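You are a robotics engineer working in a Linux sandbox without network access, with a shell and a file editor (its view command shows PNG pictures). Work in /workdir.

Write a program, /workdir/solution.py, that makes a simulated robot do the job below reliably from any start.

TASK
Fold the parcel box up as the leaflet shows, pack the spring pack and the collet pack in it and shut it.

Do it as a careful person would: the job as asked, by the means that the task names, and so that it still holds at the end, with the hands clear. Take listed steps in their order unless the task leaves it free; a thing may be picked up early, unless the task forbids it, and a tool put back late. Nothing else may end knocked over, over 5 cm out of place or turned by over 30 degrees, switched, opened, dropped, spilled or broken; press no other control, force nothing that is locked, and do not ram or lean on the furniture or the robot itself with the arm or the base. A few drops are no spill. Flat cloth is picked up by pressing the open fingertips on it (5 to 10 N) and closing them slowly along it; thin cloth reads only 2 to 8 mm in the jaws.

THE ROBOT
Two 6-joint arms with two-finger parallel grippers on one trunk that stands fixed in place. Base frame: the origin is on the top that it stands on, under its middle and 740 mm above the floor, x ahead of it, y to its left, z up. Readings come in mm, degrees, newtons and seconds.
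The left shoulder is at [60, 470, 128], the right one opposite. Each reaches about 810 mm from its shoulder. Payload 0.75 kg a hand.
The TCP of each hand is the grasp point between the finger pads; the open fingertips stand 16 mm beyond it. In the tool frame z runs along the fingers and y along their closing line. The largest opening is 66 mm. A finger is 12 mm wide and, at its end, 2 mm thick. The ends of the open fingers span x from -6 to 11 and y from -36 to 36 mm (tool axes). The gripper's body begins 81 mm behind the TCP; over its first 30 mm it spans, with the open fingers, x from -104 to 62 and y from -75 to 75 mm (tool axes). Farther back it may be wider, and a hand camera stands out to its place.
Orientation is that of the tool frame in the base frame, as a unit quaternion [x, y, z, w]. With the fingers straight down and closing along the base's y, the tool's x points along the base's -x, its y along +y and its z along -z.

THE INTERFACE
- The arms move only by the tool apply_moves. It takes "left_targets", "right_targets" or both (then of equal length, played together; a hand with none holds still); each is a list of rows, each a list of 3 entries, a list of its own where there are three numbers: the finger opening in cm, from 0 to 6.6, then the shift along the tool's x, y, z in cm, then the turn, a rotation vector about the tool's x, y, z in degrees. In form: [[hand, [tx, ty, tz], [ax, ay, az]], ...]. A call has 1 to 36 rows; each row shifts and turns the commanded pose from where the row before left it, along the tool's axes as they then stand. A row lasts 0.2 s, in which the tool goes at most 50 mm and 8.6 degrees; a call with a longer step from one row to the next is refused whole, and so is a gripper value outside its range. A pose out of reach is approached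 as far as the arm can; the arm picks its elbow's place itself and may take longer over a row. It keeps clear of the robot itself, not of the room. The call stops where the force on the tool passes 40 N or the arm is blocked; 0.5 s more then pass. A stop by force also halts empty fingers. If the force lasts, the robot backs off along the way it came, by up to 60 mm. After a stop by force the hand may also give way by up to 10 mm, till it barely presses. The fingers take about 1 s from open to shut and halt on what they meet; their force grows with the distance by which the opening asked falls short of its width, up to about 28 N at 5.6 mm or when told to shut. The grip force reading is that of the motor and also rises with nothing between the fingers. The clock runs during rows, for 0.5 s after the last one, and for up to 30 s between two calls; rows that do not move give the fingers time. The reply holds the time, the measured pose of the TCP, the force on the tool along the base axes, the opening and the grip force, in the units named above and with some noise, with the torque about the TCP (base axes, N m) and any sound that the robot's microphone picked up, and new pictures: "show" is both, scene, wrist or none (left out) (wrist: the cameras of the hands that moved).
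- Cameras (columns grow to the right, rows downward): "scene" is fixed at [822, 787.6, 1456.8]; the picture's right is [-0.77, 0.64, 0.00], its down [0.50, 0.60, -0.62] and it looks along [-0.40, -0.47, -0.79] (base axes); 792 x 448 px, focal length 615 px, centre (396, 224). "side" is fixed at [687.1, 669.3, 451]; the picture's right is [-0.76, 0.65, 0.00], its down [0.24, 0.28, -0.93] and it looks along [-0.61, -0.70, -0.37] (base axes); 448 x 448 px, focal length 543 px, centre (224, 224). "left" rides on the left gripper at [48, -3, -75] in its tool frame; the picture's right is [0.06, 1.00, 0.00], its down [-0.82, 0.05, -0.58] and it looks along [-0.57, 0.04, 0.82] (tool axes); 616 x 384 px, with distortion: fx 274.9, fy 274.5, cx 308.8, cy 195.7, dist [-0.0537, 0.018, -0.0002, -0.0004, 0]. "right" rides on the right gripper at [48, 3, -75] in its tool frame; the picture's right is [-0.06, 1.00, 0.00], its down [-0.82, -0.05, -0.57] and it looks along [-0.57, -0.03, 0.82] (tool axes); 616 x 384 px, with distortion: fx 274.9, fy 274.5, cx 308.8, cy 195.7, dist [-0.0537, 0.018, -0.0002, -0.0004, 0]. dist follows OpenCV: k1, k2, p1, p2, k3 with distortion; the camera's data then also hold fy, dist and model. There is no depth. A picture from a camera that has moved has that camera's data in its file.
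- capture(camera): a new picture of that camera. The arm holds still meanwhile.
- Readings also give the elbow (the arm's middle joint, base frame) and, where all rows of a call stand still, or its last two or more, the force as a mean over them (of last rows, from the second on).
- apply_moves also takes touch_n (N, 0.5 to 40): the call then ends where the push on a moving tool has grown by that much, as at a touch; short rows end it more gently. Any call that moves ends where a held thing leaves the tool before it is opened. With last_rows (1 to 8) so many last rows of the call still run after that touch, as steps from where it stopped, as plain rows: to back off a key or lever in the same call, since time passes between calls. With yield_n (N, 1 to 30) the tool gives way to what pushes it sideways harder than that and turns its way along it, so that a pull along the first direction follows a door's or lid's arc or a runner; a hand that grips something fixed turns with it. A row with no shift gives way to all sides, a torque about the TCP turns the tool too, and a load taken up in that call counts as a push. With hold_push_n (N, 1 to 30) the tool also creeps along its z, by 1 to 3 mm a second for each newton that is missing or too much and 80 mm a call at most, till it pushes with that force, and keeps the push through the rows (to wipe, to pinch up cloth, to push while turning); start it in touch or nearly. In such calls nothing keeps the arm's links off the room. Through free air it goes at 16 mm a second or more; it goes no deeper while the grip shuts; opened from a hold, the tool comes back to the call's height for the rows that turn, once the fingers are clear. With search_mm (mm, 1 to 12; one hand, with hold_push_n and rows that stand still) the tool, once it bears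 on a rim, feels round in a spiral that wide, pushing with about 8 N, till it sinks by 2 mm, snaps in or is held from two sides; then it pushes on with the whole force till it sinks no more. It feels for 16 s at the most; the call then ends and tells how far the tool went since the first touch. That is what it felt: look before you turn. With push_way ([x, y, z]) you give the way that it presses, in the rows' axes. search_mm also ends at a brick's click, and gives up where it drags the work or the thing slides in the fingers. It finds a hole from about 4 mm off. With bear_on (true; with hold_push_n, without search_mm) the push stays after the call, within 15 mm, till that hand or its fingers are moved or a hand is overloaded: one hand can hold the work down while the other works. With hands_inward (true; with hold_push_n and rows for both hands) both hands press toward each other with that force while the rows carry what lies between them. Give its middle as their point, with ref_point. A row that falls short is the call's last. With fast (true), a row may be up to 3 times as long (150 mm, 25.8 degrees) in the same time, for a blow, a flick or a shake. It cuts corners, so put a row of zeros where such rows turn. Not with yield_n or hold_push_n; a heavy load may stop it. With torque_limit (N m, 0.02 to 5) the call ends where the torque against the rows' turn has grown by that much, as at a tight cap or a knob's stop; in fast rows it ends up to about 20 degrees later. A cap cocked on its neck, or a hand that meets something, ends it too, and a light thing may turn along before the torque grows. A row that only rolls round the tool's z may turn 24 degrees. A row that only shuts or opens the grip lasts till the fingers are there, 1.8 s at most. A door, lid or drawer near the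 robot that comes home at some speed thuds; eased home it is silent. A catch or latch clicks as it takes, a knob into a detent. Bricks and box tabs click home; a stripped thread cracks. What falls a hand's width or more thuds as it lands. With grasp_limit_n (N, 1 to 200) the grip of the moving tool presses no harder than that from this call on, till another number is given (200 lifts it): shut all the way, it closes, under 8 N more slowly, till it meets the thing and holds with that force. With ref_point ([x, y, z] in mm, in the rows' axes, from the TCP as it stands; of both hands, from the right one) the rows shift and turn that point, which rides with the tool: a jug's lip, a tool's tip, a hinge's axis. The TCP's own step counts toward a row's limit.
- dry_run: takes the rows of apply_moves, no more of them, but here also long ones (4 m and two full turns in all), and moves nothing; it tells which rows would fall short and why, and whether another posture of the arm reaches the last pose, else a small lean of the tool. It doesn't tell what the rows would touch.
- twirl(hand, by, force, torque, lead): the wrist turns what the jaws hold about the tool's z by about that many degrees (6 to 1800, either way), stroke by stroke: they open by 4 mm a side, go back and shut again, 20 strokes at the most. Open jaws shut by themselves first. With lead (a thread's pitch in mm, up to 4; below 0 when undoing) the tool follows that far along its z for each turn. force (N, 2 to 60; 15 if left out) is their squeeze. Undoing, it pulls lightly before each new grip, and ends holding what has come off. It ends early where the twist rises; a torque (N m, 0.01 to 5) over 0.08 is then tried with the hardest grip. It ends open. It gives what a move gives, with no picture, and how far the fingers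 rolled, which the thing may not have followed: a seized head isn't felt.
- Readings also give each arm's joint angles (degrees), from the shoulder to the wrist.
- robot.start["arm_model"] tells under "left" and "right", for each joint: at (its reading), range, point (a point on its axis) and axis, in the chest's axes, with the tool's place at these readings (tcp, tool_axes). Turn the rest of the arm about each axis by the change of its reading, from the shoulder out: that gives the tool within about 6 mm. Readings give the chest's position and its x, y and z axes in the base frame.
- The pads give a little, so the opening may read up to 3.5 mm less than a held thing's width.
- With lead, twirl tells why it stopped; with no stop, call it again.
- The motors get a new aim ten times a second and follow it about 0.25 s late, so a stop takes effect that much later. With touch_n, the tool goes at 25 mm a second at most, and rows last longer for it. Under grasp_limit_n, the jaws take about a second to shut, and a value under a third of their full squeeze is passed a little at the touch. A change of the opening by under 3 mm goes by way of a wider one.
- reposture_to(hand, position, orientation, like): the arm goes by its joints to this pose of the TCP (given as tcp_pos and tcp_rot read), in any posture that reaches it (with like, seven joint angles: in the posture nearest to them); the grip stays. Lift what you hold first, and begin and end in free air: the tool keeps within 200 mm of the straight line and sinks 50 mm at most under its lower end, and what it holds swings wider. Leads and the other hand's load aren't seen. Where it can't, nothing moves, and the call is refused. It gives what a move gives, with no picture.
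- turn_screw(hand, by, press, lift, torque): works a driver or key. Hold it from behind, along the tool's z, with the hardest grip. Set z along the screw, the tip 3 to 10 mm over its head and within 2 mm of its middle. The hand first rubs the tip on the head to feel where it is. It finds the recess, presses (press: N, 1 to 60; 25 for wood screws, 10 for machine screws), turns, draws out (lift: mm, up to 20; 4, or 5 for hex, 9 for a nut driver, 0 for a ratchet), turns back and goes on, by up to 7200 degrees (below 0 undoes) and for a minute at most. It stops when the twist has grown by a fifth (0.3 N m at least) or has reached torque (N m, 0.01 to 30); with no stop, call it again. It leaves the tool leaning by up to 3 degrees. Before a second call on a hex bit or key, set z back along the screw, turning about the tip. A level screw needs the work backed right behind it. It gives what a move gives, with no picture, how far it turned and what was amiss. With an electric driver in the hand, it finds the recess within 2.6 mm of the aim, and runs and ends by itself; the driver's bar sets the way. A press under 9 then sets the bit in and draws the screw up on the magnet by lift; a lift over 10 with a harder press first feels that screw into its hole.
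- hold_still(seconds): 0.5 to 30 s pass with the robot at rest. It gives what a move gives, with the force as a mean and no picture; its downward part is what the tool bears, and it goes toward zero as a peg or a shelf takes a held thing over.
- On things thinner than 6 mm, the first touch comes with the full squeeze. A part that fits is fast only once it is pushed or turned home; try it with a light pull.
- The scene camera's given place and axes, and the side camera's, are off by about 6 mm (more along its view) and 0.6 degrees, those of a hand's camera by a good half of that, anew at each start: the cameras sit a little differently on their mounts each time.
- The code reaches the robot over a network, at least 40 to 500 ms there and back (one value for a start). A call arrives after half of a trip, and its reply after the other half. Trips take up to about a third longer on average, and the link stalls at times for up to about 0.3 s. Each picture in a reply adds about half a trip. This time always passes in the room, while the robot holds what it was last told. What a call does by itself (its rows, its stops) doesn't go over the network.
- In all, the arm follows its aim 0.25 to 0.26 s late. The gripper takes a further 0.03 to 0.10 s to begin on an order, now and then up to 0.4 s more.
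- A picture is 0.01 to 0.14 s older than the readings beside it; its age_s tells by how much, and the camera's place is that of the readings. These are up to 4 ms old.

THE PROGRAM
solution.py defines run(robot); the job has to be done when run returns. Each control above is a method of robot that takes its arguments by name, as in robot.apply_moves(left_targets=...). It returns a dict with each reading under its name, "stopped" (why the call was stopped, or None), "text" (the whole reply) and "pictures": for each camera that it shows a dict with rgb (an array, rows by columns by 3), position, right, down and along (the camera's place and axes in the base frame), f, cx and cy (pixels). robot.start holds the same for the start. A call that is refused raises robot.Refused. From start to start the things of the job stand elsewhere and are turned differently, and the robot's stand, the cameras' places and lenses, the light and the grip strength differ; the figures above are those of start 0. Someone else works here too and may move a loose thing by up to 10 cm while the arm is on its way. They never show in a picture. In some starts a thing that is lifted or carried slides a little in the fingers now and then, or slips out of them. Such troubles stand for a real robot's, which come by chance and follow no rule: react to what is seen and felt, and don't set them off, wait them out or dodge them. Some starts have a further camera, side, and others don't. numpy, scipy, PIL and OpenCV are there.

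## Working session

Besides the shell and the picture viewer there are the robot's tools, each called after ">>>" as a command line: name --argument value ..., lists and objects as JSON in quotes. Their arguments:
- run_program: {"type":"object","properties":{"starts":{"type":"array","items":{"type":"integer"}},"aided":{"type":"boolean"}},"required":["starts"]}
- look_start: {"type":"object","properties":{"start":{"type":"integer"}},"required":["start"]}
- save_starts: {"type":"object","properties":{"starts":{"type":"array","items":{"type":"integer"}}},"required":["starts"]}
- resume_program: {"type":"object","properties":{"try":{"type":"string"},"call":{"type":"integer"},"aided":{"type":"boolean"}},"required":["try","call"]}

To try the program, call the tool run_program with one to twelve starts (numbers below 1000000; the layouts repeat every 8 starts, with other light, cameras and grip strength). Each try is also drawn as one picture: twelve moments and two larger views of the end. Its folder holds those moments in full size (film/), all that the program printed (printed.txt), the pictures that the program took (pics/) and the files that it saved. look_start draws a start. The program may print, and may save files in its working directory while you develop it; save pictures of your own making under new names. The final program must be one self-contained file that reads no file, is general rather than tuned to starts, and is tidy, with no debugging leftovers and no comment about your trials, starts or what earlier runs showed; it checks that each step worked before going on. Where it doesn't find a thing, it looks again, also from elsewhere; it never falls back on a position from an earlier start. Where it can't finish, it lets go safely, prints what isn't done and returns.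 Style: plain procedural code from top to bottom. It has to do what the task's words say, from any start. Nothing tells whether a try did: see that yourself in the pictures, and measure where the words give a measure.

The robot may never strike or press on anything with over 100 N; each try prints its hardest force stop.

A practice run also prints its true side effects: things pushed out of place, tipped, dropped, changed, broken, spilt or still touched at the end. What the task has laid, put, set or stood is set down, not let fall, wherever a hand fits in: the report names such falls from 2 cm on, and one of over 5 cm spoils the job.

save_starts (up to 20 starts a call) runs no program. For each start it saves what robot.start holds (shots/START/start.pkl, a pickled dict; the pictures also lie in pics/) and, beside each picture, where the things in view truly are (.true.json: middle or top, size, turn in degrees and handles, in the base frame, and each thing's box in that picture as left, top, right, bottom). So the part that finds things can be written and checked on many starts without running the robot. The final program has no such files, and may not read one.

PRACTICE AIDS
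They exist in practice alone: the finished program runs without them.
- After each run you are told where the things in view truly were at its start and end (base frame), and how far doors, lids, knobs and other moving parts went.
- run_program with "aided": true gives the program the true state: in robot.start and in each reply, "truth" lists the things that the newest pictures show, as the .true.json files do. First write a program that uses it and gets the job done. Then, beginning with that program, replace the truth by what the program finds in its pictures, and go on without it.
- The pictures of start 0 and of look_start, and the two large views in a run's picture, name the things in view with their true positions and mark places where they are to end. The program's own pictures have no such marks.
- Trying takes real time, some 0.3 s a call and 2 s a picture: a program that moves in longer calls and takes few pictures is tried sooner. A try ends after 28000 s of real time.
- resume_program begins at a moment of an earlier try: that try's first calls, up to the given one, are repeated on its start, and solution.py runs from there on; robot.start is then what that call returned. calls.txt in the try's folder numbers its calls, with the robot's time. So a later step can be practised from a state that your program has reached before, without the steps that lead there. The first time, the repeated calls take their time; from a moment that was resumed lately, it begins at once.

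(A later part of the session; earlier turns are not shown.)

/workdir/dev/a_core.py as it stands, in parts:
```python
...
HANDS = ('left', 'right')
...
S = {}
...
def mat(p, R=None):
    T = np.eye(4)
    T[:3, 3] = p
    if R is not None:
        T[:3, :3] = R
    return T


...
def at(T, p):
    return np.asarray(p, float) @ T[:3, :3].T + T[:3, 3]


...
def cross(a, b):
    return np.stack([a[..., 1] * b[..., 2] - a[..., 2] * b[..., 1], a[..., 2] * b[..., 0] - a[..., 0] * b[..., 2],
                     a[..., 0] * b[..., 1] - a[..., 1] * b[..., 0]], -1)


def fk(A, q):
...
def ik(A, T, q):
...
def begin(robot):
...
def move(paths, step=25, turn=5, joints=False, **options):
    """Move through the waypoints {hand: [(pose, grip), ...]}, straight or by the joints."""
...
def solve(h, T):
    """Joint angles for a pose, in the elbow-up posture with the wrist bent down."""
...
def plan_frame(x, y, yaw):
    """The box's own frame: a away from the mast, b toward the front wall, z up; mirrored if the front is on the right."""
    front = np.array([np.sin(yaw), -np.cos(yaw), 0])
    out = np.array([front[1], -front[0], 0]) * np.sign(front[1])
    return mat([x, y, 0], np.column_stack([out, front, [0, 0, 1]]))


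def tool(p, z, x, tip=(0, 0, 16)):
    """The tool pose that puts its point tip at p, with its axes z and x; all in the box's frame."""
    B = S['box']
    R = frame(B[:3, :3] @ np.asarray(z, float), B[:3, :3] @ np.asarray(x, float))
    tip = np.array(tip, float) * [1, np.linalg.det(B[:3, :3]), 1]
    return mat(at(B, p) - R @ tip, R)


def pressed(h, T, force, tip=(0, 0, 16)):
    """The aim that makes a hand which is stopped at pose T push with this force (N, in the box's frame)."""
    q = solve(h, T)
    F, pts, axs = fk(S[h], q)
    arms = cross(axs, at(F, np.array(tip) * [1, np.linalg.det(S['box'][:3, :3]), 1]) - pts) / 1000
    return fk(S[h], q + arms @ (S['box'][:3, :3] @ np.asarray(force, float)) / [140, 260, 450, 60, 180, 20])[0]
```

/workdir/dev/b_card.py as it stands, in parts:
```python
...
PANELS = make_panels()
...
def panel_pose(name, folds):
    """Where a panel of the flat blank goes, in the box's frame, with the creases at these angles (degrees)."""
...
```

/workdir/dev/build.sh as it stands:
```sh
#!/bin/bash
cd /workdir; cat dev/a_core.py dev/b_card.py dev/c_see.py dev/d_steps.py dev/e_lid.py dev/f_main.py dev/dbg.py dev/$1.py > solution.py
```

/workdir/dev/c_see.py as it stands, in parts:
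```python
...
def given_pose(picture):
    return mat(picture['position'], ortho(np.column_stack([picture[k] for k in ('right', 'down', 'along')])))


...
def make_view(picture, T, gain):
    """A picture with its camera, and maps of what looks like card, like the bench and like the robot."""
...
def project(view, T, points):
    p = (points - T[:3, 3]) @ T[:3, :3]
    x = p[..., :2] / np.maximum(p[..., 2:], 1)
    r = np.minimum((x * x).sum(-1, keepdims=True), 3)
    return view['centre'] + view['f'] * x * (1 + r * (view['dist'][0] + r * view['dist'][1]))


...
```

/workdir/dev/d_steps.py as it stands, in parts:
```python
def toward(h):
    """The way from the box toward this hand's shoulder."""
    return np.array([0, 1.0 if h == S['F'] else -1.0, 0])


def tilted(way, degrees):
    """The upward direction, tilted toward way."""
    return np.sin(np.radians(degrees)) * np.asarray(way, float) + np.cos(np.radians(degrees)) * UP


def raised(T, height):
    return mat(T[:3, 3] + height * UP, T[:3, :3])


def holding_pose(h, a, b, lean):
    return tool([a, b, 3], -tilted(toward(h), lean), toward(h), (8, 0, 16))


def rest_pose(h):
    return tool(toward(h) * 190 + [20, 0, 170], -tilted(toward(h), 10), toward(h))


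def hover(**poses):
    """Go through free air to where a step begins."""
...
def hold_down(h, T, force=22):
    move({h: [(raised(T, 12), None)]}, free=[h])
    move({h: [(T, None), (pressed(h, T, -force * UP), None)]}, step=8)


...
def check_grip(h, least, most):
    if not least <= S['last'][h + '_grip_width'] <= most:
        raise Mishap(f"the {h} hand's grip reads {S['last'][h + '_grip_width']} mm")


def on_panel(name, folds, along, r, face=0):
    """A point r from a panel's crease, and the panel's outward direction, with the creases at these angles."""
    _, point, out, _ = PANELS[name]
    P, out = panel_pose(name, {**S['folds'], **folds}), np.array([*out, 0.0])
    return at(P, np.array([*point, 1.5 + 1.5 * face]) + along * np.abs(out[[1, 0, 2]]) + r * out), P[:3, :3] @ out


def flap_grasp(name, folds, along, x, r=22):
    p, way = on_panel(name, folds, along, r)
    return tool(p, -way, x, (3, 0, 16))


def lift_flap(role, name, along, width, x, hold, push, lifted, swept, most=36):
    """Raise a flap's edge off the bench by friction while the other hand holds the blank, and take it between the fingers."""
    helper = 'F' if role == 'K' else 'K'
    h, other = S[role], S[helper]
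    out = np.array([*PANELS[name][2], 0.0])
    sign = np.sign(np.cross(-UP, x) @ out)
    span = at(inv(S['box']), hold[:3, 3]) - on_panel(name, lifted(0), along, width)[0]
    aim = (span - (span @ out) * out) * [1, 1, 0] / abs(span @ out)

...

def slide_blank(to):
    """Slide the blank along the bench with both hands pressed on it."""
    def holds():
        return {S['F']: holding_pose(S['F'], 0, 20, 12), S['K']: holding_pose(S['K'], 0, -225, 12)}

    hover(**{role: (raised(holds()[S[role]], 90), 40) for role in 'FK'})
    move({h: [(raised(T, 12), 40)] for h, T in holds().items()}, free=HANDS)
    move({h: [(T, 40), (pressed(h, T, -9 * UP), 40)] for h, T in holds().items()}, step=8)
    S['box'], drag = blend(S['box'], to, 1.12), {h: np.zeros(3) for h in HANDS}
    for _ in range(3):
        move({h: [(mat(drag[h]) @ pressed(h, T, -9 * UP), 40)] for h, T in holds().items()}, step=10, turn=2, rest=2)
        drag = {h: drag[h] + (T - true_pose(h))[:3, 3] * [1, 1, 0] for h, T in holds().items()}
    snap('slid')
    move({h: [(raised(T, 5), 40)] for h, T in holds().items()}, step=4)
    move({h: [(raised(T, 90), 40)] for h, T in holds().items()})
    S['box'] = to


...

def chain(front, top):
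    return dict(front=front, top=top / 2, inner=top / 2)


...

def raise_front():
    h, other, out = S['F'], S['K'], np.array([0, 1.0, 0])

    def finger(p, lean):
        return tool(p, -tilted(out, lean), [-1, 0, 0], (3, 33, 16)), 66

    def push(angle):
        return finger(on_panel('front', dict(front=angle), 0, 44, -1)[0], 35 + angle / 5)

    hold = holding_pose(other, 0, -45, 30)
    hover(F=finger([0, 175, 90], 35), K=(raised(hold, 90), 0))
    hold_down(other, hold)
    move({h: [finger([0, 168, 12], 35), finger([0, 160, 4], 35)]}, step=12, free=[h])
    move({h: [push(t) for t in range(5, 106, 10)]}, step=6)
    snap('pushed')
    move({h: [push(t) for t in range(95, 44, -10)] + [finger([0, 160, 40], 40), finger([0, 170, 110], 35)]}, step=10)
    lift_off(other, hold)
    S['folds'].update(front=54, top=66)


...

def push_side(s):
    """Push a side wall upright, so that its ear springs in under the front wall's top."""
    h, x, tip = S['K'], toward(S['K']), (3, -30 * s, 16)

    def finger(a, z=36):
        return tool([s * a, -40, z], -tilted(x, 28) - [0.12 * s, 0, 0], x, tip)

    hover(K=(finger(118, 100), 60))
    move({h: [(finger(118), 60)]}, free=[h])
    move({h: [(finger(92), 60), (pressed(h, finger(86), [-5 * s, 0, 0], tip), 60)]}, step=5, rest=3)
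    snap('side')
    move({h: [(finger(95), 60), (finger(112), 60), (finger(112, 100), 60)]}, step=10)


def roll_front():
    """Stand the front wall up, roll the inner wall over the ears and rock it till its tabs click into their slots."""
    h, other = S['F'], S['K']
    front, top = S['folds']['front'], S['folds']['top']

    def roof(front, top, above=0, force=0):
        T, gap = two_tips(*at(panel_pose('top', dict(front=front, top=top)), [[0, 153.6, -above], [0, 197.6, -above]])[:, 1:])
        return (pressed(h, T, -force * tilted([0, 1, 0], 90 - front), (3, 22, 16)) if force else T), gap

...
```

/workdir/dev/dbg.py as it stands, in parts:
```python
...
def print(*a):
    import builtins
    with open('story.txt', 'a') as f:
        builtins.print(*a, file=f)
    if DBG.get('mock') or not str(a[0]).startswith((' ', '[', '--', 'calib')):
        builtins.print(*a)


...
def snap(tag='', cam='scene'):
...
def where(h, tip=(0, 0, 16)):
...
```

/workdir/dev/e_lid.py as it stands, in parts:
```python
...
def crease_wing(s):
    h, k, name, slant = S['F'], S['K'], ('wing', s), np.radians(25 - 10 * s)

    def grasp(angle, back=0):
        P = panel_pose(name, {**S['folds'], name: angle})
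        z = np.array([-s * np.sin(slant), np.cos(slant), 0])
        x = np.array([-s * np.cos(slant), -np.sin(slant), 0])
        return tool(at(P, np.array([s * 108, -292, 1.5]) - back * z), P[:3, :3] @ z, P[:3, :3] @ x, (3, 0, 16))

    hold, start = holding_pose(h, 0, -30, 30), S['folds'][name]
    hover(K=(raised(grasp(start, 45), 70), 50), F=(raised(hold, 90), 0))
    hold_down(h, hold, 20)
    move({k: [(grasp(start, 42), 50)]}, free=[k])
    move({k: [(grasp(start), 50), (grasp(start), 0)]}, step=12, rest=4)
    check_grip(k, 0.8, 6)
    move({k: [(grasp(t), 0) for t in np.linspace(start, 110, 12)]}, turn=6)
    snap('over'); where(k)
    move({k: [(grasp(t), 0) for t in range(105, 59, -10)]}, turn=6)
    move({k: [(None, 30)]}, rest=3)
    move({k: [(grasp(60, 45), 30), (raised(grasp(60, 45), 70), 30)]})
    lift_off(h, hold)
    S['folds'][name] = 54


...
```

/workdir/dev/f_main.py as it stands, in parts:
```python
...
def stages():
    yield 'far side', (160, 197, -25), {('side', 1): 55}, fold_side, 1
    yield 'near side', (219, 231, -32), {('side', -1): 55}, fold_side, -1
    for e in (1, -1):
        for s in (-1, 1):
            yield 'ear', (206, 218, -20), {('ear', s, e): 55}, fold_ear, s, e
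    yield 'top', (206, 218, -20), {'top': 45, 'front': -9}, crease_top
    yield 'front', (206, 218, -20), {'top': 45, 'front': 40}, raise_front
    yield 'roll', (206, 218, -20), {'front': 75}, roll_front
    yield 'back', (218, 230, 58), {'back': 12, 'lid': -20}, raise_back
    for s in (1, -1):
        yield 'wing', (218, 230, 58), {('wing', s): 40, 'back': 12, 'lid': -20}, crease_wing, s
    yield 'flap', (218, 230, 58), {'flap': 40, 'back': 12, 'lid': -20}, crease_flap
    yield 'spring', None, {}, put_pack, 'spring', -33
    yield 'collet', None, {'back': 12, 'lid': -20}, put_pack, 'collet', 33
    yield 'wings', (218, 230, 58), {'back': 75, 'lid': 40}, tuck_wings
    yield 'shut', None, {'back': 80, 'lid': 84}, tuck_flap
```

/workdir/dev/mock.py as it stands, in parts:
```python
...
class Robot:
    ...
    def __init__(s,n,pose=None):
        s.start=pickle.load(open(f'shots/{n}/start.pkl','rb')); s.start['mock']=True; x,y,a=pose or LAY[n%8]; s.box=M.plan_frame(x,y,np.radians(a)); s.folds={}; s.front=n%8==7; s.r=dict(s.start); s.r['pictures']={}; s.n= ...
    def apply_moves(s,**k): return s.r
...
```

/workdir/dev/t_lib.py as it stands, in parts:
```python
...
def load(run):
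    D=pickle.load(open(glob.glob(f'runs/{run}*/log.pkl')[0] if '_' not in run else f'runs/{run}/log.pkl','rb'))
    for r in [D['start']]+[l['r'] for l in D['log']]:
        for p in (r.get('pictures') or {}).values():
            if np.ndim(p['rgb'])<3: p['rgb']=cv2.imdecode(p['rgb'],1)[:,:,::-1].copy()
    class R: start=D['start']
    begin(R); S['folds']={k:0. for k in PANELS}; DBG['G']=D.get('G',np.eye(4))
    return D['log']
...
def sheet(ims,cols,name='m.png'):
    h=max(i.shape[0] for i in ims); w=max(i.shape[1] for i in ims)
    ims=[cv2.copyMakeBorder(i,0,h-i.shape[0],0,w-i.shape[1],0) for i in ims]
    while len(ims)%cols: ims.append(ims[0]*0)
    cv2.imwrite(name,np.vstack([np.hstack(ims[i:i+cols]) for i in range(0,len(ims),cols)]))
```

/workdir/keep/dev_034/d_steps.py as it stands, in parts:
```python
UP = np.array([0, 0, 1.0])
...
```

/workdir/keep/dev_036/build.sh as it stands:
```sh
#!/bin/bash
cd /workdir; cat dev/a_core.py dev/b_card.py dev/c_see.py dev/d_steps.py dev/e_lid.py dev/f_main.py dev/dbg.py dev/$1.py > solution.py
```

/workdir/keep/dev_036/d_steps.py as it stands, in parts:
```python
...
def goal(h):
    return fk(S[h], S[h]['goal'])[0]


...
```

```bash
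cd /workdir; cp -r dev keep/dev_040; python3 - <<'E'
p='dev/d_steps.py'; s=open(p).read()
a=s.index("def lift_flap("); b=s.index("def slide_blank(")
s=s[:a]+'''def lift_flap(role, name, along, width, x, hold, push):
    """Raise a flap's edge off the bench by friction while the other hand holds the blank, take it between the fingers and fold it over."""
    helper = 'F' if role == 'K' else 'K'
    h, other = S[role], S[helper]
    out = np.array([*PANELS[name][2], 0.0])
    sign = np.sign(np.cross(-UP, x) @ out)

    def finger(angle, r, lean=16, gap=66, force=0, down=0):
        (p, way), tip = on_panel(name, {name: angle}, along, width + r), (3, sign * gap / 2, 16)
        T = tool(p, -tilted(out, lean), x, tip)
        return (pressed(h, T, -force * way - down * UP, tip) if force else T), gap

    def grasp(angle):
        return flap_grasp(name, {name: angle}, along, x, width - 31)

    def holding(force):
        return [(pressed(other, hold, force / 2 * out - 22 * UP), 0)]

    hover(**{role: (raised(finger(0, 5, 0)[0], 90), 66), helper: (raised(hold, 90), 0)})
    move({h: [finger(12, 7)]}, free=[h])
    hold_down(other, hold)
    move({h: [finger(0, 7), finger(-4, 6)]}, step=8)
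    move({h: [finger(-4, 0, force=22, down=3)], other: holding(push)}, step=5)
    snap('touch'); where(h, (3, sign * 33, 16))
    move({h: [finger(t, 0, force=push, down=-2) for t in range(0, 41, 5)]}, step=3)
    snap('lifted'); where(h, (3, sign * 33, 16))
    move({h: [finger(40, 7), finger(10, 10), finger(0, 6)], other: holding(0)}, step=6)
    move({h: [finger(0, -2, force=7)] + [finger(t, -2 - t / 4, 16 - t / 13, 66 - t / 2, max(0, 7 - t / 8)) for t in range(10, 81, 10)]}, step=6)
    snap('swept')
    move({h: [(grasp(80), 14), (grasp(80), 0)]}, step=6, rest=3)
    check_grip(h, 0.8, 6)
    move({other: [(hold, 0), (raised(hold, 60), 0), (rest_pose(other), 66)]})
    move({h: [(grasp(t), 0) for t in [*range(90, 141, 10), *range(130, 79, -10)]]}, step=6)
    move({h: [(None, 40)]}, rest=3)
    move({h: [(raised(goal(h), 80), None)]})
    S['folds'][name] = 69


def fold_side(s):
    hold = holding_pose(S['F'], max(-25 * s, 155 - S['box'][0, 3]), -37, 34)
    lift_flap('K', ('side', s), -72, 53.1, toward(S['K']), hold, 20)


def crease_top():
    """Fold the inner wall over, so that it stands off the front wall."""
    lift_flap('F', 'top', 52, 61.3, np.array([-1.0, 0, 0]), holding_pose(S['K'], -25, 118, 40), 12)


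'''+s[b:]
a=s.index("def chain("); b=s.index("def raise_front(")
s=s[:a]+s[b:]
a=s.index("def push_side("); b=s.index("def roll_front(")
s=s[:a]+'''def stand_side(s):
    """Turn a side wall upright, so that its ear springs in under the front wall's top."""
    h, name = S['K'], ('side', s)

    def grasp(angle, r=24):
        return flap_grasp(name, {name: angle}, -45, toward(h), r)

    hover(K=(grasp(80, 100), 44))
    move({h: [(grasp(80, 62), 44)]}, free=[h])
    move({h: [(grasp(80), 44), (grasp(80), 0)]}, step=12, rest=4)
    check_grip(h, 0.8, 6)
    move({h: [(grasp(t), 0) for t in (90, 100)]}, turn=3, rest=4)
    snap('side'); where(h)
    move({h: [(grasp(88), 0), (grasp(88), 30)]}, rest=3)
    move({h: [(grasp(88, 100), 30)]})


'''+s[b:]
s=s.replace("        push_side(s)","        stand_side(s)")
open(p,'w').write(s)
E
dev/build.sh exp10; python3 dev/mock.py 2 2>&1 | cut -c1-170 | head -120
```

```text
-- far side
11 lift_flap:674 l.rail-r.rail=10
12 lift_flap:675 l.rail-r.rail=9
21 lift_flap:687 l.rail-r.rail=10
-- near side
35 lift_flap:674 l.rail-r.rail=10
36 lift_flap:675 l.rail-r.rail=9 r.big-mast=20
39 lift_flap:677 r.rail-mast=19 r.big-mast=19
40 lift_flap:678 r.rail-mast=19
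41 lift_flap:680 r.rail-mast=20
42 lift_flap:682 r.big-mast=18 r.rail-mast=19
43 lift_flap:683 r.rail-mast=19
45 lift_flap:687 l.rail-r.rail=10
-- ear
64 fold_ear:736 l.big-mast=19
-- ear
-- ear
-- ear
-- top
99 lift_flap:683 l.cam-r.big=6
100 lift_flap:685 l.cam-r.big=11
101 lift_flap:687 l.rail-r.rail=5 l.rail-r.fing=11
102 lift_flap:688 l.rail-s+=5
-- front
-- roll
120 stand_side:778 r.rail-mast=5 r.wrist-mast=9
121 stand_side:779 r.rail-mast=6 r.wrist-mast=11
122 stand_side:780 r.rail-mast=9 r.wrist-mast=15
123 stand_side:782 r.rail-mast=16 l.cam-r.big=2 l.motor-r.big=8
124 stand_side:784 l.cam-r.big=3
126 stand_side:778 l.rail-r.rail=8 l.rail-r.fing=8 l.motor-r.big=1 l.wrist-r.big=1 l.arm-r.big=5 l.big-r.big=2
127 stand_side:779 l.big-r.big=1
128 stand_side:780 l.big-r.big=2
129 stand_side:782 l.big-r.big=3 l.rail-r.big=1 l.motor-r.big=5 l.fing-r.big=11
130 stand_side:784 l.rail-r.big=11 l.big-r.big=3
131 stand_side:785 l.big-r.big=1
132 roll_front:811 l.big-r.big=7
-- back
-- wing
181 crease_wing:912 r.rail-flap=7
-- wing
-- flap
-- spring
-- collet
-- wings
225 tuck_wings:1008 r.fing-flap=0
231 tuck_wings:1014 l.big-mast=17
232 tuck_wings:1015 l.big-mast=21
-- shut
243 tuck_flap:1048 l.rail-lid=7 l.rail-flap=7 l.cam-flap=7
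244 tuck_flap:1050 l.rail-lid=7 l.rail-flap=7 l.cam-flap=7
calls 245 time 661
```

```bash
cd /workdir; python3 - <<'E'
p='dev/d_steps.py'; s=open(p).read()
s=s.replace('''def flap_grasp(name, folds, along, x, r=22):
    p, way = on_panel(name, folds, along, r)
    return tool(p, -way, x, (3, 0, 16))''','''def flap_grasp(name, folds, along, x, r=22, slant=0):
    p, way = on_panel(name, folds, along, r)
    return tool(p, -way - slant * np.array(x), x, (3, 0, 16))''')
s=s.replace('''    def grasp(angle, r=24):
        return flap_grasp(name, {name: angle}, -45, toward(h), r)

    hover(K=(grasp(80, 100), 44))
    move({h: [(grasp(80, 62), 44)]}, free=[h])
    move({h: [(grasp(80), 44), (grasp(80), 0)]}, step=12, rest=4)''','''    def grasp(angle, height=0):
        return raised(flap_grasp(name, {name: angle}, -42, toward(h), 24, 0.4), height)

    hover(K=(grasp(82, 80), 44))
    move({h: [(grasp(82, 38), 44)]}, free=[h])
    move({h: [(grasp(82), 44), (grasp(82), 0)]}, step=12, rest=4)''')
s=s.replace("move({h: [(grasp(88, 100), 30)]})","move({h: [(grasp(88, 80), 30)]})")
s=s.replace("lift_flap('F', 'top', 52, 61.3, np.array([-1.0, 0, 0]), holding_pose(S['K'], -25, 118, 40), 12)","lift_flap('F', 'top', 46, 61.3, np.array([-1.0, 0, 0]), holding_pose(S['K'], -40, 116, 44), 12)")
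s=s.replace("move({other: [(hold, 0), (raised(hold, 60), 0), (rest_pose(other), 66)]})","move({other: [(hold, 0), (hold @ mat([0, 0, -90]), 0), (rest_pose(other), 66)]})")
open(p,'w').write(s)
E
dev/build.sh exp10; python3 dev/mock.py 2 2>&1 | cut -c1-170 | sed -n '1,/-- back/p'; python3 dev/scan.py top,roll
```

```text
-- far side
11 lift_flap:674 l.rail-r.rail=10
12 lift_flap:675 l.rail-r.rail=9
-- near side
35 lift_flap:674 l.rail-r.rail=10
36 lift_flap:675 l.rail-r.rail=9 r.big-mast=20
39 lift_flap:677 r.rail-mast=19 r.big-mast=19
40 lift_flap:678 r.rail-mast=19
41 lift_flap:680 r.rail-mast=20
42 lift_flap:682 r.big-mast=18 r.rail-mast=19
43 lift_flap:683 r.rail-mast=19
-- ear
64 fold_ear:736 l.big-mast=19
-- ear
-- ear
-- ear
-- top
94 lift_flap:676 r.rail-s-=5
96 lift_flap:678 r.rail-s-=5
98 lift_flap:682 r.rail-s-=5
101 lift_flap:687 r.rail-s-=5
-- front
-- roll
129 stand_side:782 l.rail-r.big=2
130 stand_side:784 l.rail-r.big=10
-- back
                -70    -55    -40    -25    -10      5     20     35     50     65     80     95    110
top       -20 Xl701  Xl701    1l5    6l5    9l5   12l5   15l5   18l5   20l5   22l5   23r2   20r2   16r2 
roll      -20  32l2   35l3   33l3   31l3   29l3   27l3   25l3   24l3   23l3   21l3   21l3   20l3   19l3 
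```

```bash
cd /workdir; python3 - <<'E'
p='dev/d_steps.py'; s=open(p).read()
s=s.replace("-42, toward(h), 24, 0.4), height)","-38, toward(h), 24, 0.6), height)")
s=s.replace("holding_pose(S['K'], -40, 116, 44), 12)","holding_pose(S['K'], -40, 116, 39), 12, 130)")
s=s.replace("toward(S['K']), hold, 20)","toward(S['K']), hold, 20, 140)")
s=s.replace("def lift_flap(role, name, along, width, x, hold, push):","def lift_flap(role, name, along, width, x, hold, push, most):")
s=s.replace("[*range(90, 141, 10), *range(130, 79, -10)]]}, step=6)","[*range(90, most, 10), *range(most, 79, -10)]]}, step=6)")
s=s.replace("S['folds'][name] = 69","S['folds'][name] = most / 2")
open(p,'w').write(s)
E
dev/build.sh exp10; python3 dev/mock.py 2 2>&1 | cut -c1-170 | sed -n '/-- top/,/-- back/p'; python3 dev/scan.py top,roll
cat > dev/t_wing.py <<'E'
import sys; sys.path.insert(0,'dev')
from t_lib import *
class R: start=pickle.load(open('shots/2/start.pkl','rb'))
begin(R); S['F'],S['K']=HANDS; h='right'; A=S[h]
print(np.degrees(A['lim']).T, A['pt'])
for s in (-1,1):
  for b in (50,80):
    for back in (20,27):
        S['box']=plan_frame(224,b,np.pi); out=[]
        for sl in (15,35,45,55,65,75):
            slant=np.radians(sl); name=('wing',s)
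            def grasp(angle,bk=0):
                P = panel_pose(name, {**S['folds'], 'back':back, 'lid':2, name: angle})
                z = np.array([-s * np.sin(slant), np.cos(slant), 0]); x = np.array([-s * np.cos(slant), -np.sin(slant), 0])
                return tool(at(P, np.array([s * 108, -292, 1.5]) - bk * z), P[:3, :3] @ z, P[:3, :3] @ x, (3, 0, 16))
            try:
                q=solve(h,raised(grasp(0,45),70)); m=(99,0); d=999; low=999
                for T in [raised(grasp(0,45),z) for z in (50,25,0)]+[grasp(0)]+[grasp(t) for t in range(10,111,10)]+[grasp(60,45),raised(grasp(60,45),70)]:
                    q,miss=ik(A,T,q); mm=np.degrees(np.minimum(q-A['lim'][:,0],A['lim'][:,1]-q)); m=min(m,(mm.min(),mm.argmin()+1))
                    F,pts,_=fk(A,q); d=min(d,*[np.hypot(np.linalg.norm(p[:2]-A['pt'][0][:2]),max(0,p[2]-150)) for p in np.linspace(pts[4],F[:3,3],8)])
                out.append(f'{sl}: j{m[1]}={m[0]:.0f} d={d:.0f}')
            except Mishap: out.append(f'{sl}: X')
        print(s,b,back,' | '.join(out))
E
python3 dev/t_wing.py
```

```text
-- top
99 lift_flap:683 l.cam-r.big=7
100 lift_flap:685 l.cam-r.big=11
-- front
-- roll
129 stand_side:782 l.rail-r.big=8
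-- back
                -70    -55    -40    -25    -10      5     20     35     50     65     80     95    110
top       -20   7l5   11l5   15l5   18l5   21l5   23l5   26l5   28l5   27r2   24r2   21r2   17r2   13r2 
roll      -20  32l2   35l3   33l3   31l3   29l3   27l3   25l3   24l3   23l3   21l3   21l3   20l3   19l3 
-1 50 20 15: j3=0 d=49 | 35: j3=7 d=104 | 45: j3=14 d=142 | 55: j3=21 d=175 | 65: j3=28 d=202 | 75: j5=25 d=224
-1 50 27 15: j3=5 d=75 | 35: j3=12 d=123 | 45: j3=17 d=156 | 55: j3=24 d=188 | 65: j5=29 d=215 | 75: j5=24 d=235
-1 80 20 15: j3=0 d=57 | 35: j3=10 d=122 | 45: j3=18 d=164 | 55: j3=26 d=200 | 65: j5=32 d=230 | 75: j5=26 d=253
-1 80 27 15: j3=7 d=92 | 35: j3=16 d=144 | 45: j3=22 d=180 | 55: j3=28 d=214 | 65: j5=32 d=242 | 75: j5=25 d=264
1 50 20 15: j6=30 d=247 | 35: j5=23 d=267 | 45: j5=15 d=284 | 55: j5=6 d=304 | 65: X | 75: X
1 50 27 15: j5=41 d=271 | 35: j5=23 d=300 | 45: j5=14 d=318 | 55: j5=5 d=334 | 65: X | 75: X
1 80 20 15: j6=32 d=258 | 35: j5=25 d=283 | 45: j5=17 d=303 | 55: j5=8 d=325 | 65: X | 75: X
1 80 27 15: j5=45 d=284 | 35: j5=26 d=318 | 45: j5=16 d=338 | 55: j5=7 d=357 | 65: X | 75: X
```

```bash
cd /workdir; python3 - <<'E'
p='dev/d_steps.py'; s=open(p).read()
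s=s.replace("-38, toward(h), 24, 0.6), height)","-42, toward(h), 24, 0.62), height)")
s=s.replace("lift_flap('F', 'top', 46, 61.3, np.array([-1.0, 0, 0]), holding_pose(S['K'], -40, 116, 39), 12, 130)","lift_flap('F', 'top', 50, 61.3, np.array([-1.0, 0, 0]), holding_pose(S['K'], -42, 116, 39), 12, 134)")
open(p,'w').write(s)
p='dev/e_lid.py'; s=open(p).read()
s=s.replace("np.radians(25 - 10 * s)","np.radians(35 - 20 * s)")
open(p,'w').write(s)
E
dev/build.sh exp10; python3 dev/mock.py 2 2>&1 | cut -c1-170 | sed -n '/-- top/,/-- spring/p'; python3 dev/mock.py 7 2>&1 | cut -c1-170; cat runs/038_start29/story.txt | tail -32
```

```text
-- top
-- front
-- roll
-- back
-- wing
181 crease_wing:912 r.rail-flap=7
-- wing
187 crease_wing:907 r.wrist-behind=-12 r.big-behind=12
190 crease_wing:909 r.big-behind=-11 r.wrist-behind=-35 r.motor-behind=10 r.arm-behind=-5
191 crease_wing:910 r.big-behind=-4 r.wrist-behind=-27 r.arm-behind=2
192 crease_wing:912 r.wrist-behind=-5
-- flap
-- spring
-- far side
11 lift_flap:674 l.rail-r.rail=10
12 lift_flap:675 l.rail-r.rail=9 l.rail-leaflet=20
13 lift_flap:676 l.rail-r.rail=12
15 lift_flap:677 l.rail-leaflet=14
16 lift_flap:678 l.rail-leaflet=17
17 lift_flap:680 l.rail-leaflet=20
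18 lift_flap:682 l.rail-leaflet=15
19 lift_flap:683 l.rail-leaflet=19
-- near side
35 lift_flap:674 l.rail-r.rail=10
36 lift_flap:675 l.rail-r.rail=9 l.big-mast=20
39 lift_flap:677 l.rail-mast=19 l.big-mast=19
40 lift_flap:678 l.rail-mast=19
41 lift_flap:680 l.rail-mast=20
42 lift_flap:682 l.big-mast=18 l.rail-mast=19
43 lift_flap:683 l.rail-mast=19
-- ear
64 fold_ear:736 r.big-mast=19
-- ear
-- ear
-- ear
86 fold_ear:733 l.rail-leaflet=12
87 fold_ear:735 l.rail-leaflet=17 l.big-leaflet=17
88 fold_ear:736 l.big-leaflet=18
-- top
-- front
-- roll
127 stand_side:779 l.rail-leaflet=19
128 stand_side:780 l.rail-leaflet=6
129 stand_side:782 l.rail-leaflet=11
130 stand_side:784 l.rail-leaflet=17
-- back
-- wing
181 crease_wing:912 l.rail-flap=7
-- wing
-- flap
-- spring
-- collet
217 put_pack:969 r.rail-base=0
218 put_pack:970 r.rail-base=0
219 put_pack:973 r.rail-base=0
-- wings
225 tuck_wings:1008 l.fing-flap=1
227 tuck_wings:1010 l.rail-leaflet=18
231 tuck_wings:1014 r.big-mast=17
232 tuck_wings:1015 r.big-mast=21
234 tuck_wings:1020 l.rail-leaflet=20
-- shut
243 tuck_flap:1048 r.rail-lid=7 r.rail-flap=7 r.cam-flap=7
244 tuck_flap:1050 r.rail-lid=7 r.rail-flap=7 r.cam-flap=7
calls 245 time 658
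  [237] rock-11 [ 3.1 -2.5  0.1] tilt2 inner=97 top=83 heard: click, click
      l at[ 4.8 91.9 16.5] off[ 1.8 -1.1  2.5] F[-2.7  9.8  4.8] g10.0
ASTRAY right (np.float64(21.120378797493064), np.float64(4.783816608809269))
[243] t=599 look [215.4 -19.4] err[-1.1  0.2  0.4] moved[2.1 0.4 0.1] front:84/90 |
-- back
ASTRAY right (np.float64(14.770979598569824), np.float64(2.2362502390684442))
[250] t=620 look [222.   56.9] err[-0.9  0.6  0.2] moved[-0.1 -1.7  0.1] | inner=95
  [255] tipped [ 0.4 10.9 -0.1] tilt30
      l at[  2.2 101.8  13.1] off[-0.8  1.1 -1.6] F[ 3.8 -4.6 -3. ] g8.3
  [263] ears [ 1.6  3.  -0.2]  e+-=116 e--=118 flap=19 lid=7 top=86
  [268] back [ 2.2  3.4 -0.1]  back=83 e+-=125 e--=132 flap=-7 lid=16
      r at[  4.3 -67.  259.3] off[ 1.3 -4.7  3.4] F[ -8.6 -22.7  -8. ] g3.1
[275] t=695 look [231.5  59.6] err[-1.4  0.6  0.3] moved[10.   2.7  0. ] back:24/24 lid:1/1 | back=24 e+-=82 e--=82 flap=-1 lid=1
-- wing
[282] t=714 look [224.3  56.7] err[-1.7  0.3  0.6] moved[ 0.9 -1.7  0.1] |
  [289] over [-0.2 -0.2  0. ]  w+=108
      r at[  79.5 -264.   101.8] off[ 0.6  0.6 -0.2] F[ 6.9  1.5 -2.2] g2.2
[295] t=746 look [225.   55.5] err[-0.9 -0.1  0.2] moved[ 0.  -0.7  0. ] w+:50/55 back:24/24 lid:1/1 | w+=55
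-- wing
STOP None ["right hand out of reach, approached as far as the arm can: row 2 (row 2: the arm would meet the robot's body; short by 3.0 mm and 0.0 degrees)"]
wing: a pose was out of reach
    in crease_wing:918 move:269 play:228
[309] t=777 look [224.1  55.6] err[-1.9  0.6  0.5] moved[ 0.  -0.7  0. ] w-:1/0 back:25/24 lid:0/1 |
STOP None ["right hand out of reach, approached as far as the arm can: row 2 (row 2: the arm would meet the robot's body; short by 6.0 mm and 0.0 degrees)"]
wing: a pose was out of reach
    in crease_wing:918 move:269 play:228
[323] t=808 look [224.1  55.2] err[-1.8  0.5  0.5] moved[ 0.  -0.3  0. ] w-:2/0 back:24/24 lid:1/1 |
STOP None ["right hand out of reach, approached as far as the arm can: row 2 (row 2: the arm would meet the robot's body; short by 7.0 mm and 0.0 degrees)"]
wing: a pose was out of reach
    in crease_wing:918 move:269 play:228
[337] t=839 look [224.4  54.1] err[-1.6  0.4  0.4] moved[ 0. -1.  0.] w-:1/0 back:23/23 lid:1/1 |
STUCK wing
```

```bash
cd /workdir; ls shots | tr '\n' ' '; python3 - <<'E'
import cv2,glob,numpy as np,json
ims=[cv2.imread(glob.glob(f'shots/{n}/pics/*scene.png')[0]) for n in (0,1,4,6)]
cv2.imwrite('m.png',np.vstack([np.hstack(ims[:2]),np.hstack(ims[2:])]))
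for n in range(8):
    for f in glob.glob(f'shots/{n}/pics/*scene*.true.json'):
        t=json.load(open(f)); t=t if isinstance(t,list) else t.get('things',t)
        print(n,[(x['name'],x.get('centre') or x.get('middle')) for x in t if 'parcel' not in x['name'] and 'pack' not in x['name']])
E
```

```text
0 1 10 11 12 13 14 15 2 3 4 5 6 7 8 9 0 []
1 []
2 []
3 []
4 []
5 []
6 []
7 [('leaflet', [475.0, -22.0, 133.0])]
```

View /workdir/m.png

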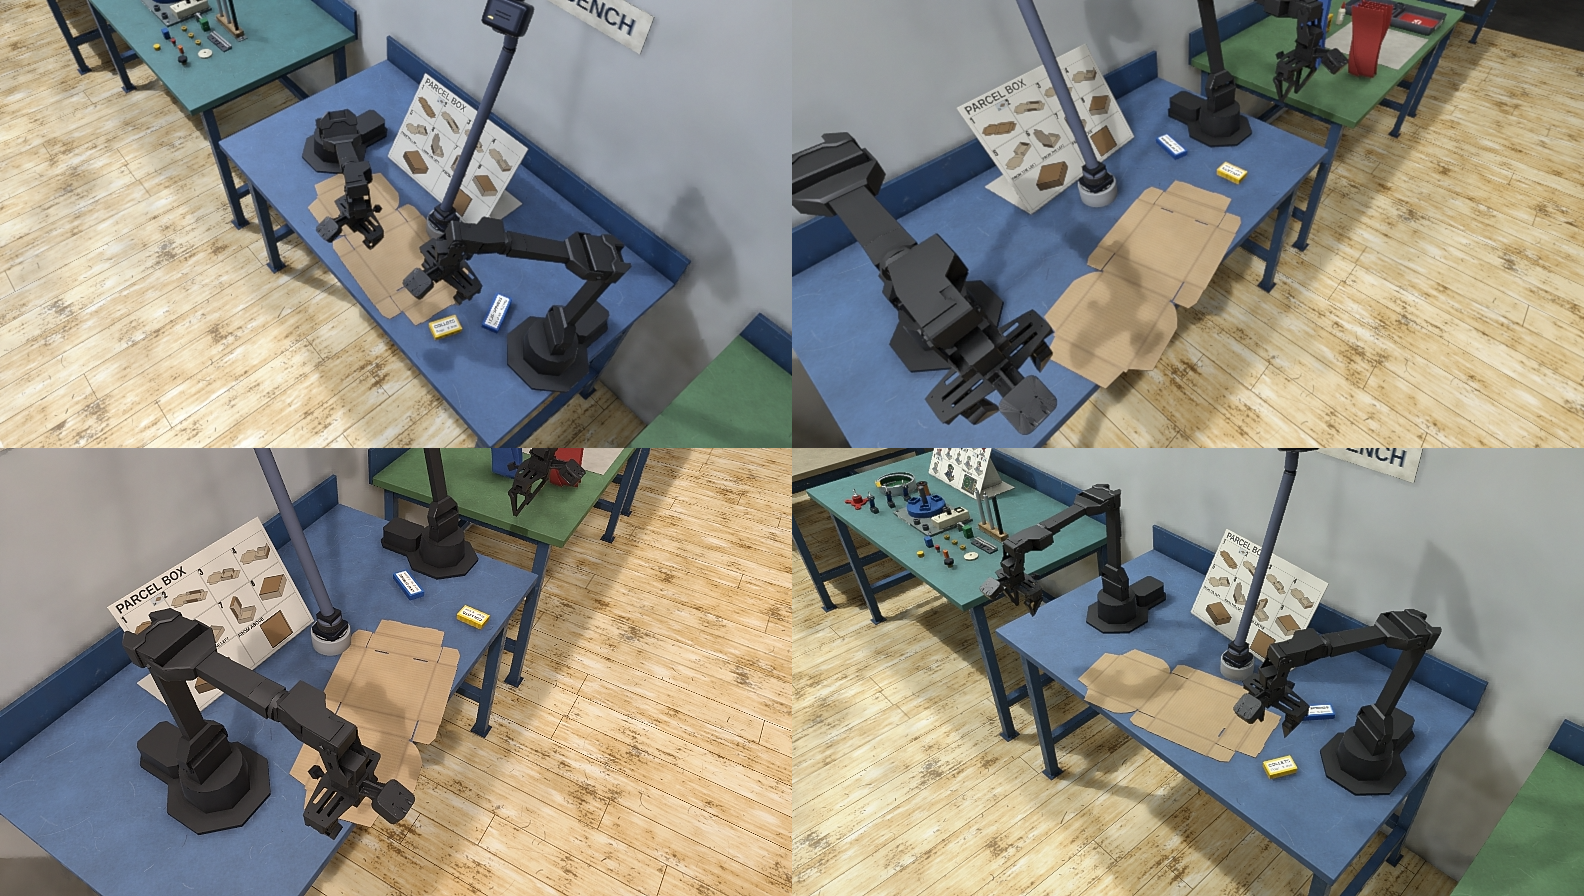

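```bash
cd /workdir; cat > /tmp/l.py <<'E'
import sys; sys.path.insert(0,'dev')
from t_lib import *
ims=[]
for n in range(8):
    p=pickle.load(open(f'shots/{n}/start.pkl','rb'))['pictures']['scene']; T=given_pose(p); v=make_view(p,T,np.float32([1,1,1]))
    xs=np.arange(-400,100,2.); ys=np.arange(-450,450,2.)
    X,Y=np.meshgrid(xs,ys,indexing='ij')
    # the leaflet's face plane x=-70-0.36z, shown over y and z
    zs=np.arange(300,-40,-2.); Z,Y=np.meshgrid(zs,ys,indexing='ij')
    uv=np.float32(project(v,T,np.stack([-70-.36*Z,Y,Z],-1))); im=cv2.remap(p['rgb'][:,:,::-1].copy(),uv[...,0],uv[...,1],1)
    for y in range(-400,401,100): cv2.line(im,((y+450)//2,0),((y+450)//2,8),(0,0,255),1); cv2.putText(im,str(y),((y+450)//2-12,20),0,.35,(0,0,255))
    for z in (0,265): cv2.line(im,(0,(300-z)//2),(450,(300-z)//2),(0,255,0),1)
    ims.append(im)
sheet(ims[:7],3)
E
python3 /tmp/l.py
```

```text
(no output)
```

View /workdir/m.png

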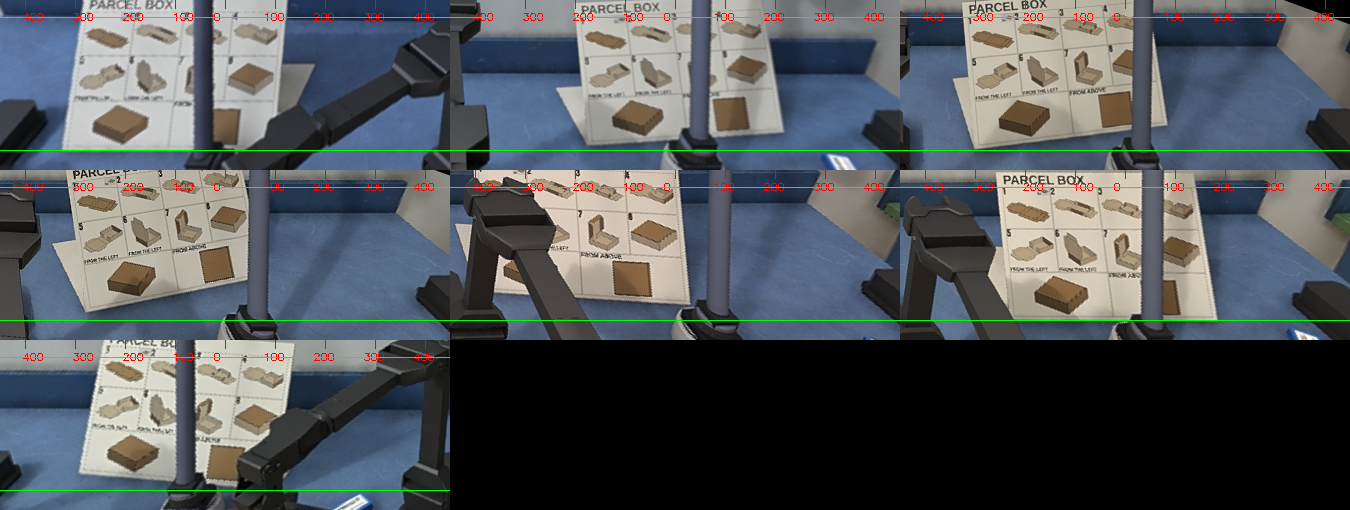

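```bash
cd /workdir; python3 - <<'E'
p='dev/e_lid.py'; s=open(p).read()
s=s.replace("np.radians(35 - 20 * s)","np.radians(29 - 14 * s)")
s=s.replace("hover(K=(raised(grasp(start, 45), 70), 50), F=(raised(hold, 90), 0))","hover(K=(raised(grasp(start, 40), 70), 50), F=(raised(hold, 90), 0))")
s=s.replace("move({k: [(grasp(start, 42), 50)]}, free=[k])","move({k: [(grasp(start, 39), 50)]}, free=[k])")
s=s.replace("move({k: [(grasp(60, 45), 30), (raised(grasp(60, 45), 70), 30)]})","move({k: [(grasp(60, 40), 30), (raised(grasp(60, 40), 70), 30)]})")
open(p,'w').write(s)
p='dev/f_main.py'; s=open(p).read()
s=s.replace("(218, 230, 58)","(220, 232, 66)")
open(p,'w').write(s)
p='dev/d_steps.py'; s=open(p).read()
s=s.replace("hover(K=(grasp(82, 80), 44))\n    move({h: [(grasp(82, 38), 44)]}, free=[h])\n    move({h: [(grasp(82), 44), (grasp(82), 0)]}","hover(K=(grasp(86, 80), 48))\n    move({h: [(grasp(86, 38), 48)]}, free=[h])\n    move({h: [(grasp(86), 48), (grasp(86), 0)]}")
open(p,'w').write(s)
E
dev/build.sh exp10; python3 dev/mock.py 2 2>&1 | cut -c1-170 | sed -n '/-- top/,/calls/p'; python3 dev/mock.py 7 2>&1 | cut -c1-170 | sed -n '/-- top/,/calls/p'; python3 dev/scan.py back,wing,flap,wings,shut
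```

```text
-- top
-- front
-- roll
-- back
-- wing
181 crease_wing:912 r.rail-flap=7
-- wing
190 crease_wing:909 r.big-behind=10 r.wrist-behind=12
-- flap
-- spring
-- collet
-- wings
225 tuck_wings:1008 r.fing-flap=-0
-- shut
243 tuck_flap:1048 l.rail-lid=7 l.rail-flap=7 l.cam-flap=7
244 tuck_flap:1050 l.rail-lid=7 l.rail-flap=7 l.cam-flap=7
calls 245 time 657
-- top
-- front
-- roll
128 stand_side:780 l.rail-leaflet=13
129 stand_side:782 l.rail-leaflet=17
130 stand_side:784 l.rail-leaflet=17
-- back
-- wing
176 crease_wing:907 l.big-leaflet=18
181 crease_wing:912 l.rail-flap=7
-- wing
-- flap
-- spring
-- collet
217 put_pack:969 r.rail-base=0
218 put_pack:970 r.rail-base=0
219 put_pack:973 r.rail-base=0
-- wings
225 tuck_wings:1008 l.fing-flap=1
227 tuck_wings:1010 l.rail-leaflet=17
234 tuck_wings:1020 l.rail-leaflet=19 l.wrist-leaflet=21
-- shut
243 tuck_flap:1048 r.rail-lid=7 r.rail-flap=7 r.cam-flap=7
244 tuck_flap:1050 r.rail-lid=7 r.rail-flap=7 r.cam-flap=7
calls 245 time 658
                -70    -55    -40    -25    -10      5     20     35     50     65     80     95    110
back       66 Xl881  Xl881  Xl881  Xl882  Xl882  Xl882   10l2   16l2   20r3   19r3   16r5  Xr887  Xr887 
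wing       66  26r5   27r5   29r5   31r5   33r5   35r5   36r5   38r5   40r5   42r5   44r5   46r5   47r5 
wing       66 Xr910  Xr910  Xr907    3r1    9r3   10r3   12r3   14r3   16r3   19r3   21r3   23r3   25r3 
flap       66  15r5   16r5   19r5   19r5   18r5   17r5   15r5   13r5   12r5   10r5    8r5    6r5    4r5 
wings      66   9r6    8r6    8r6    8r6    8r6    8r6    8r6    8r6    8r6    9r6    9r6  Xr1021 Xr1020
shut       68 Xl1039   4l5   12l5   16l5   19l5   22l5   23l6   21l6   18l6   16l6   13l6   11l6    8l6 
```

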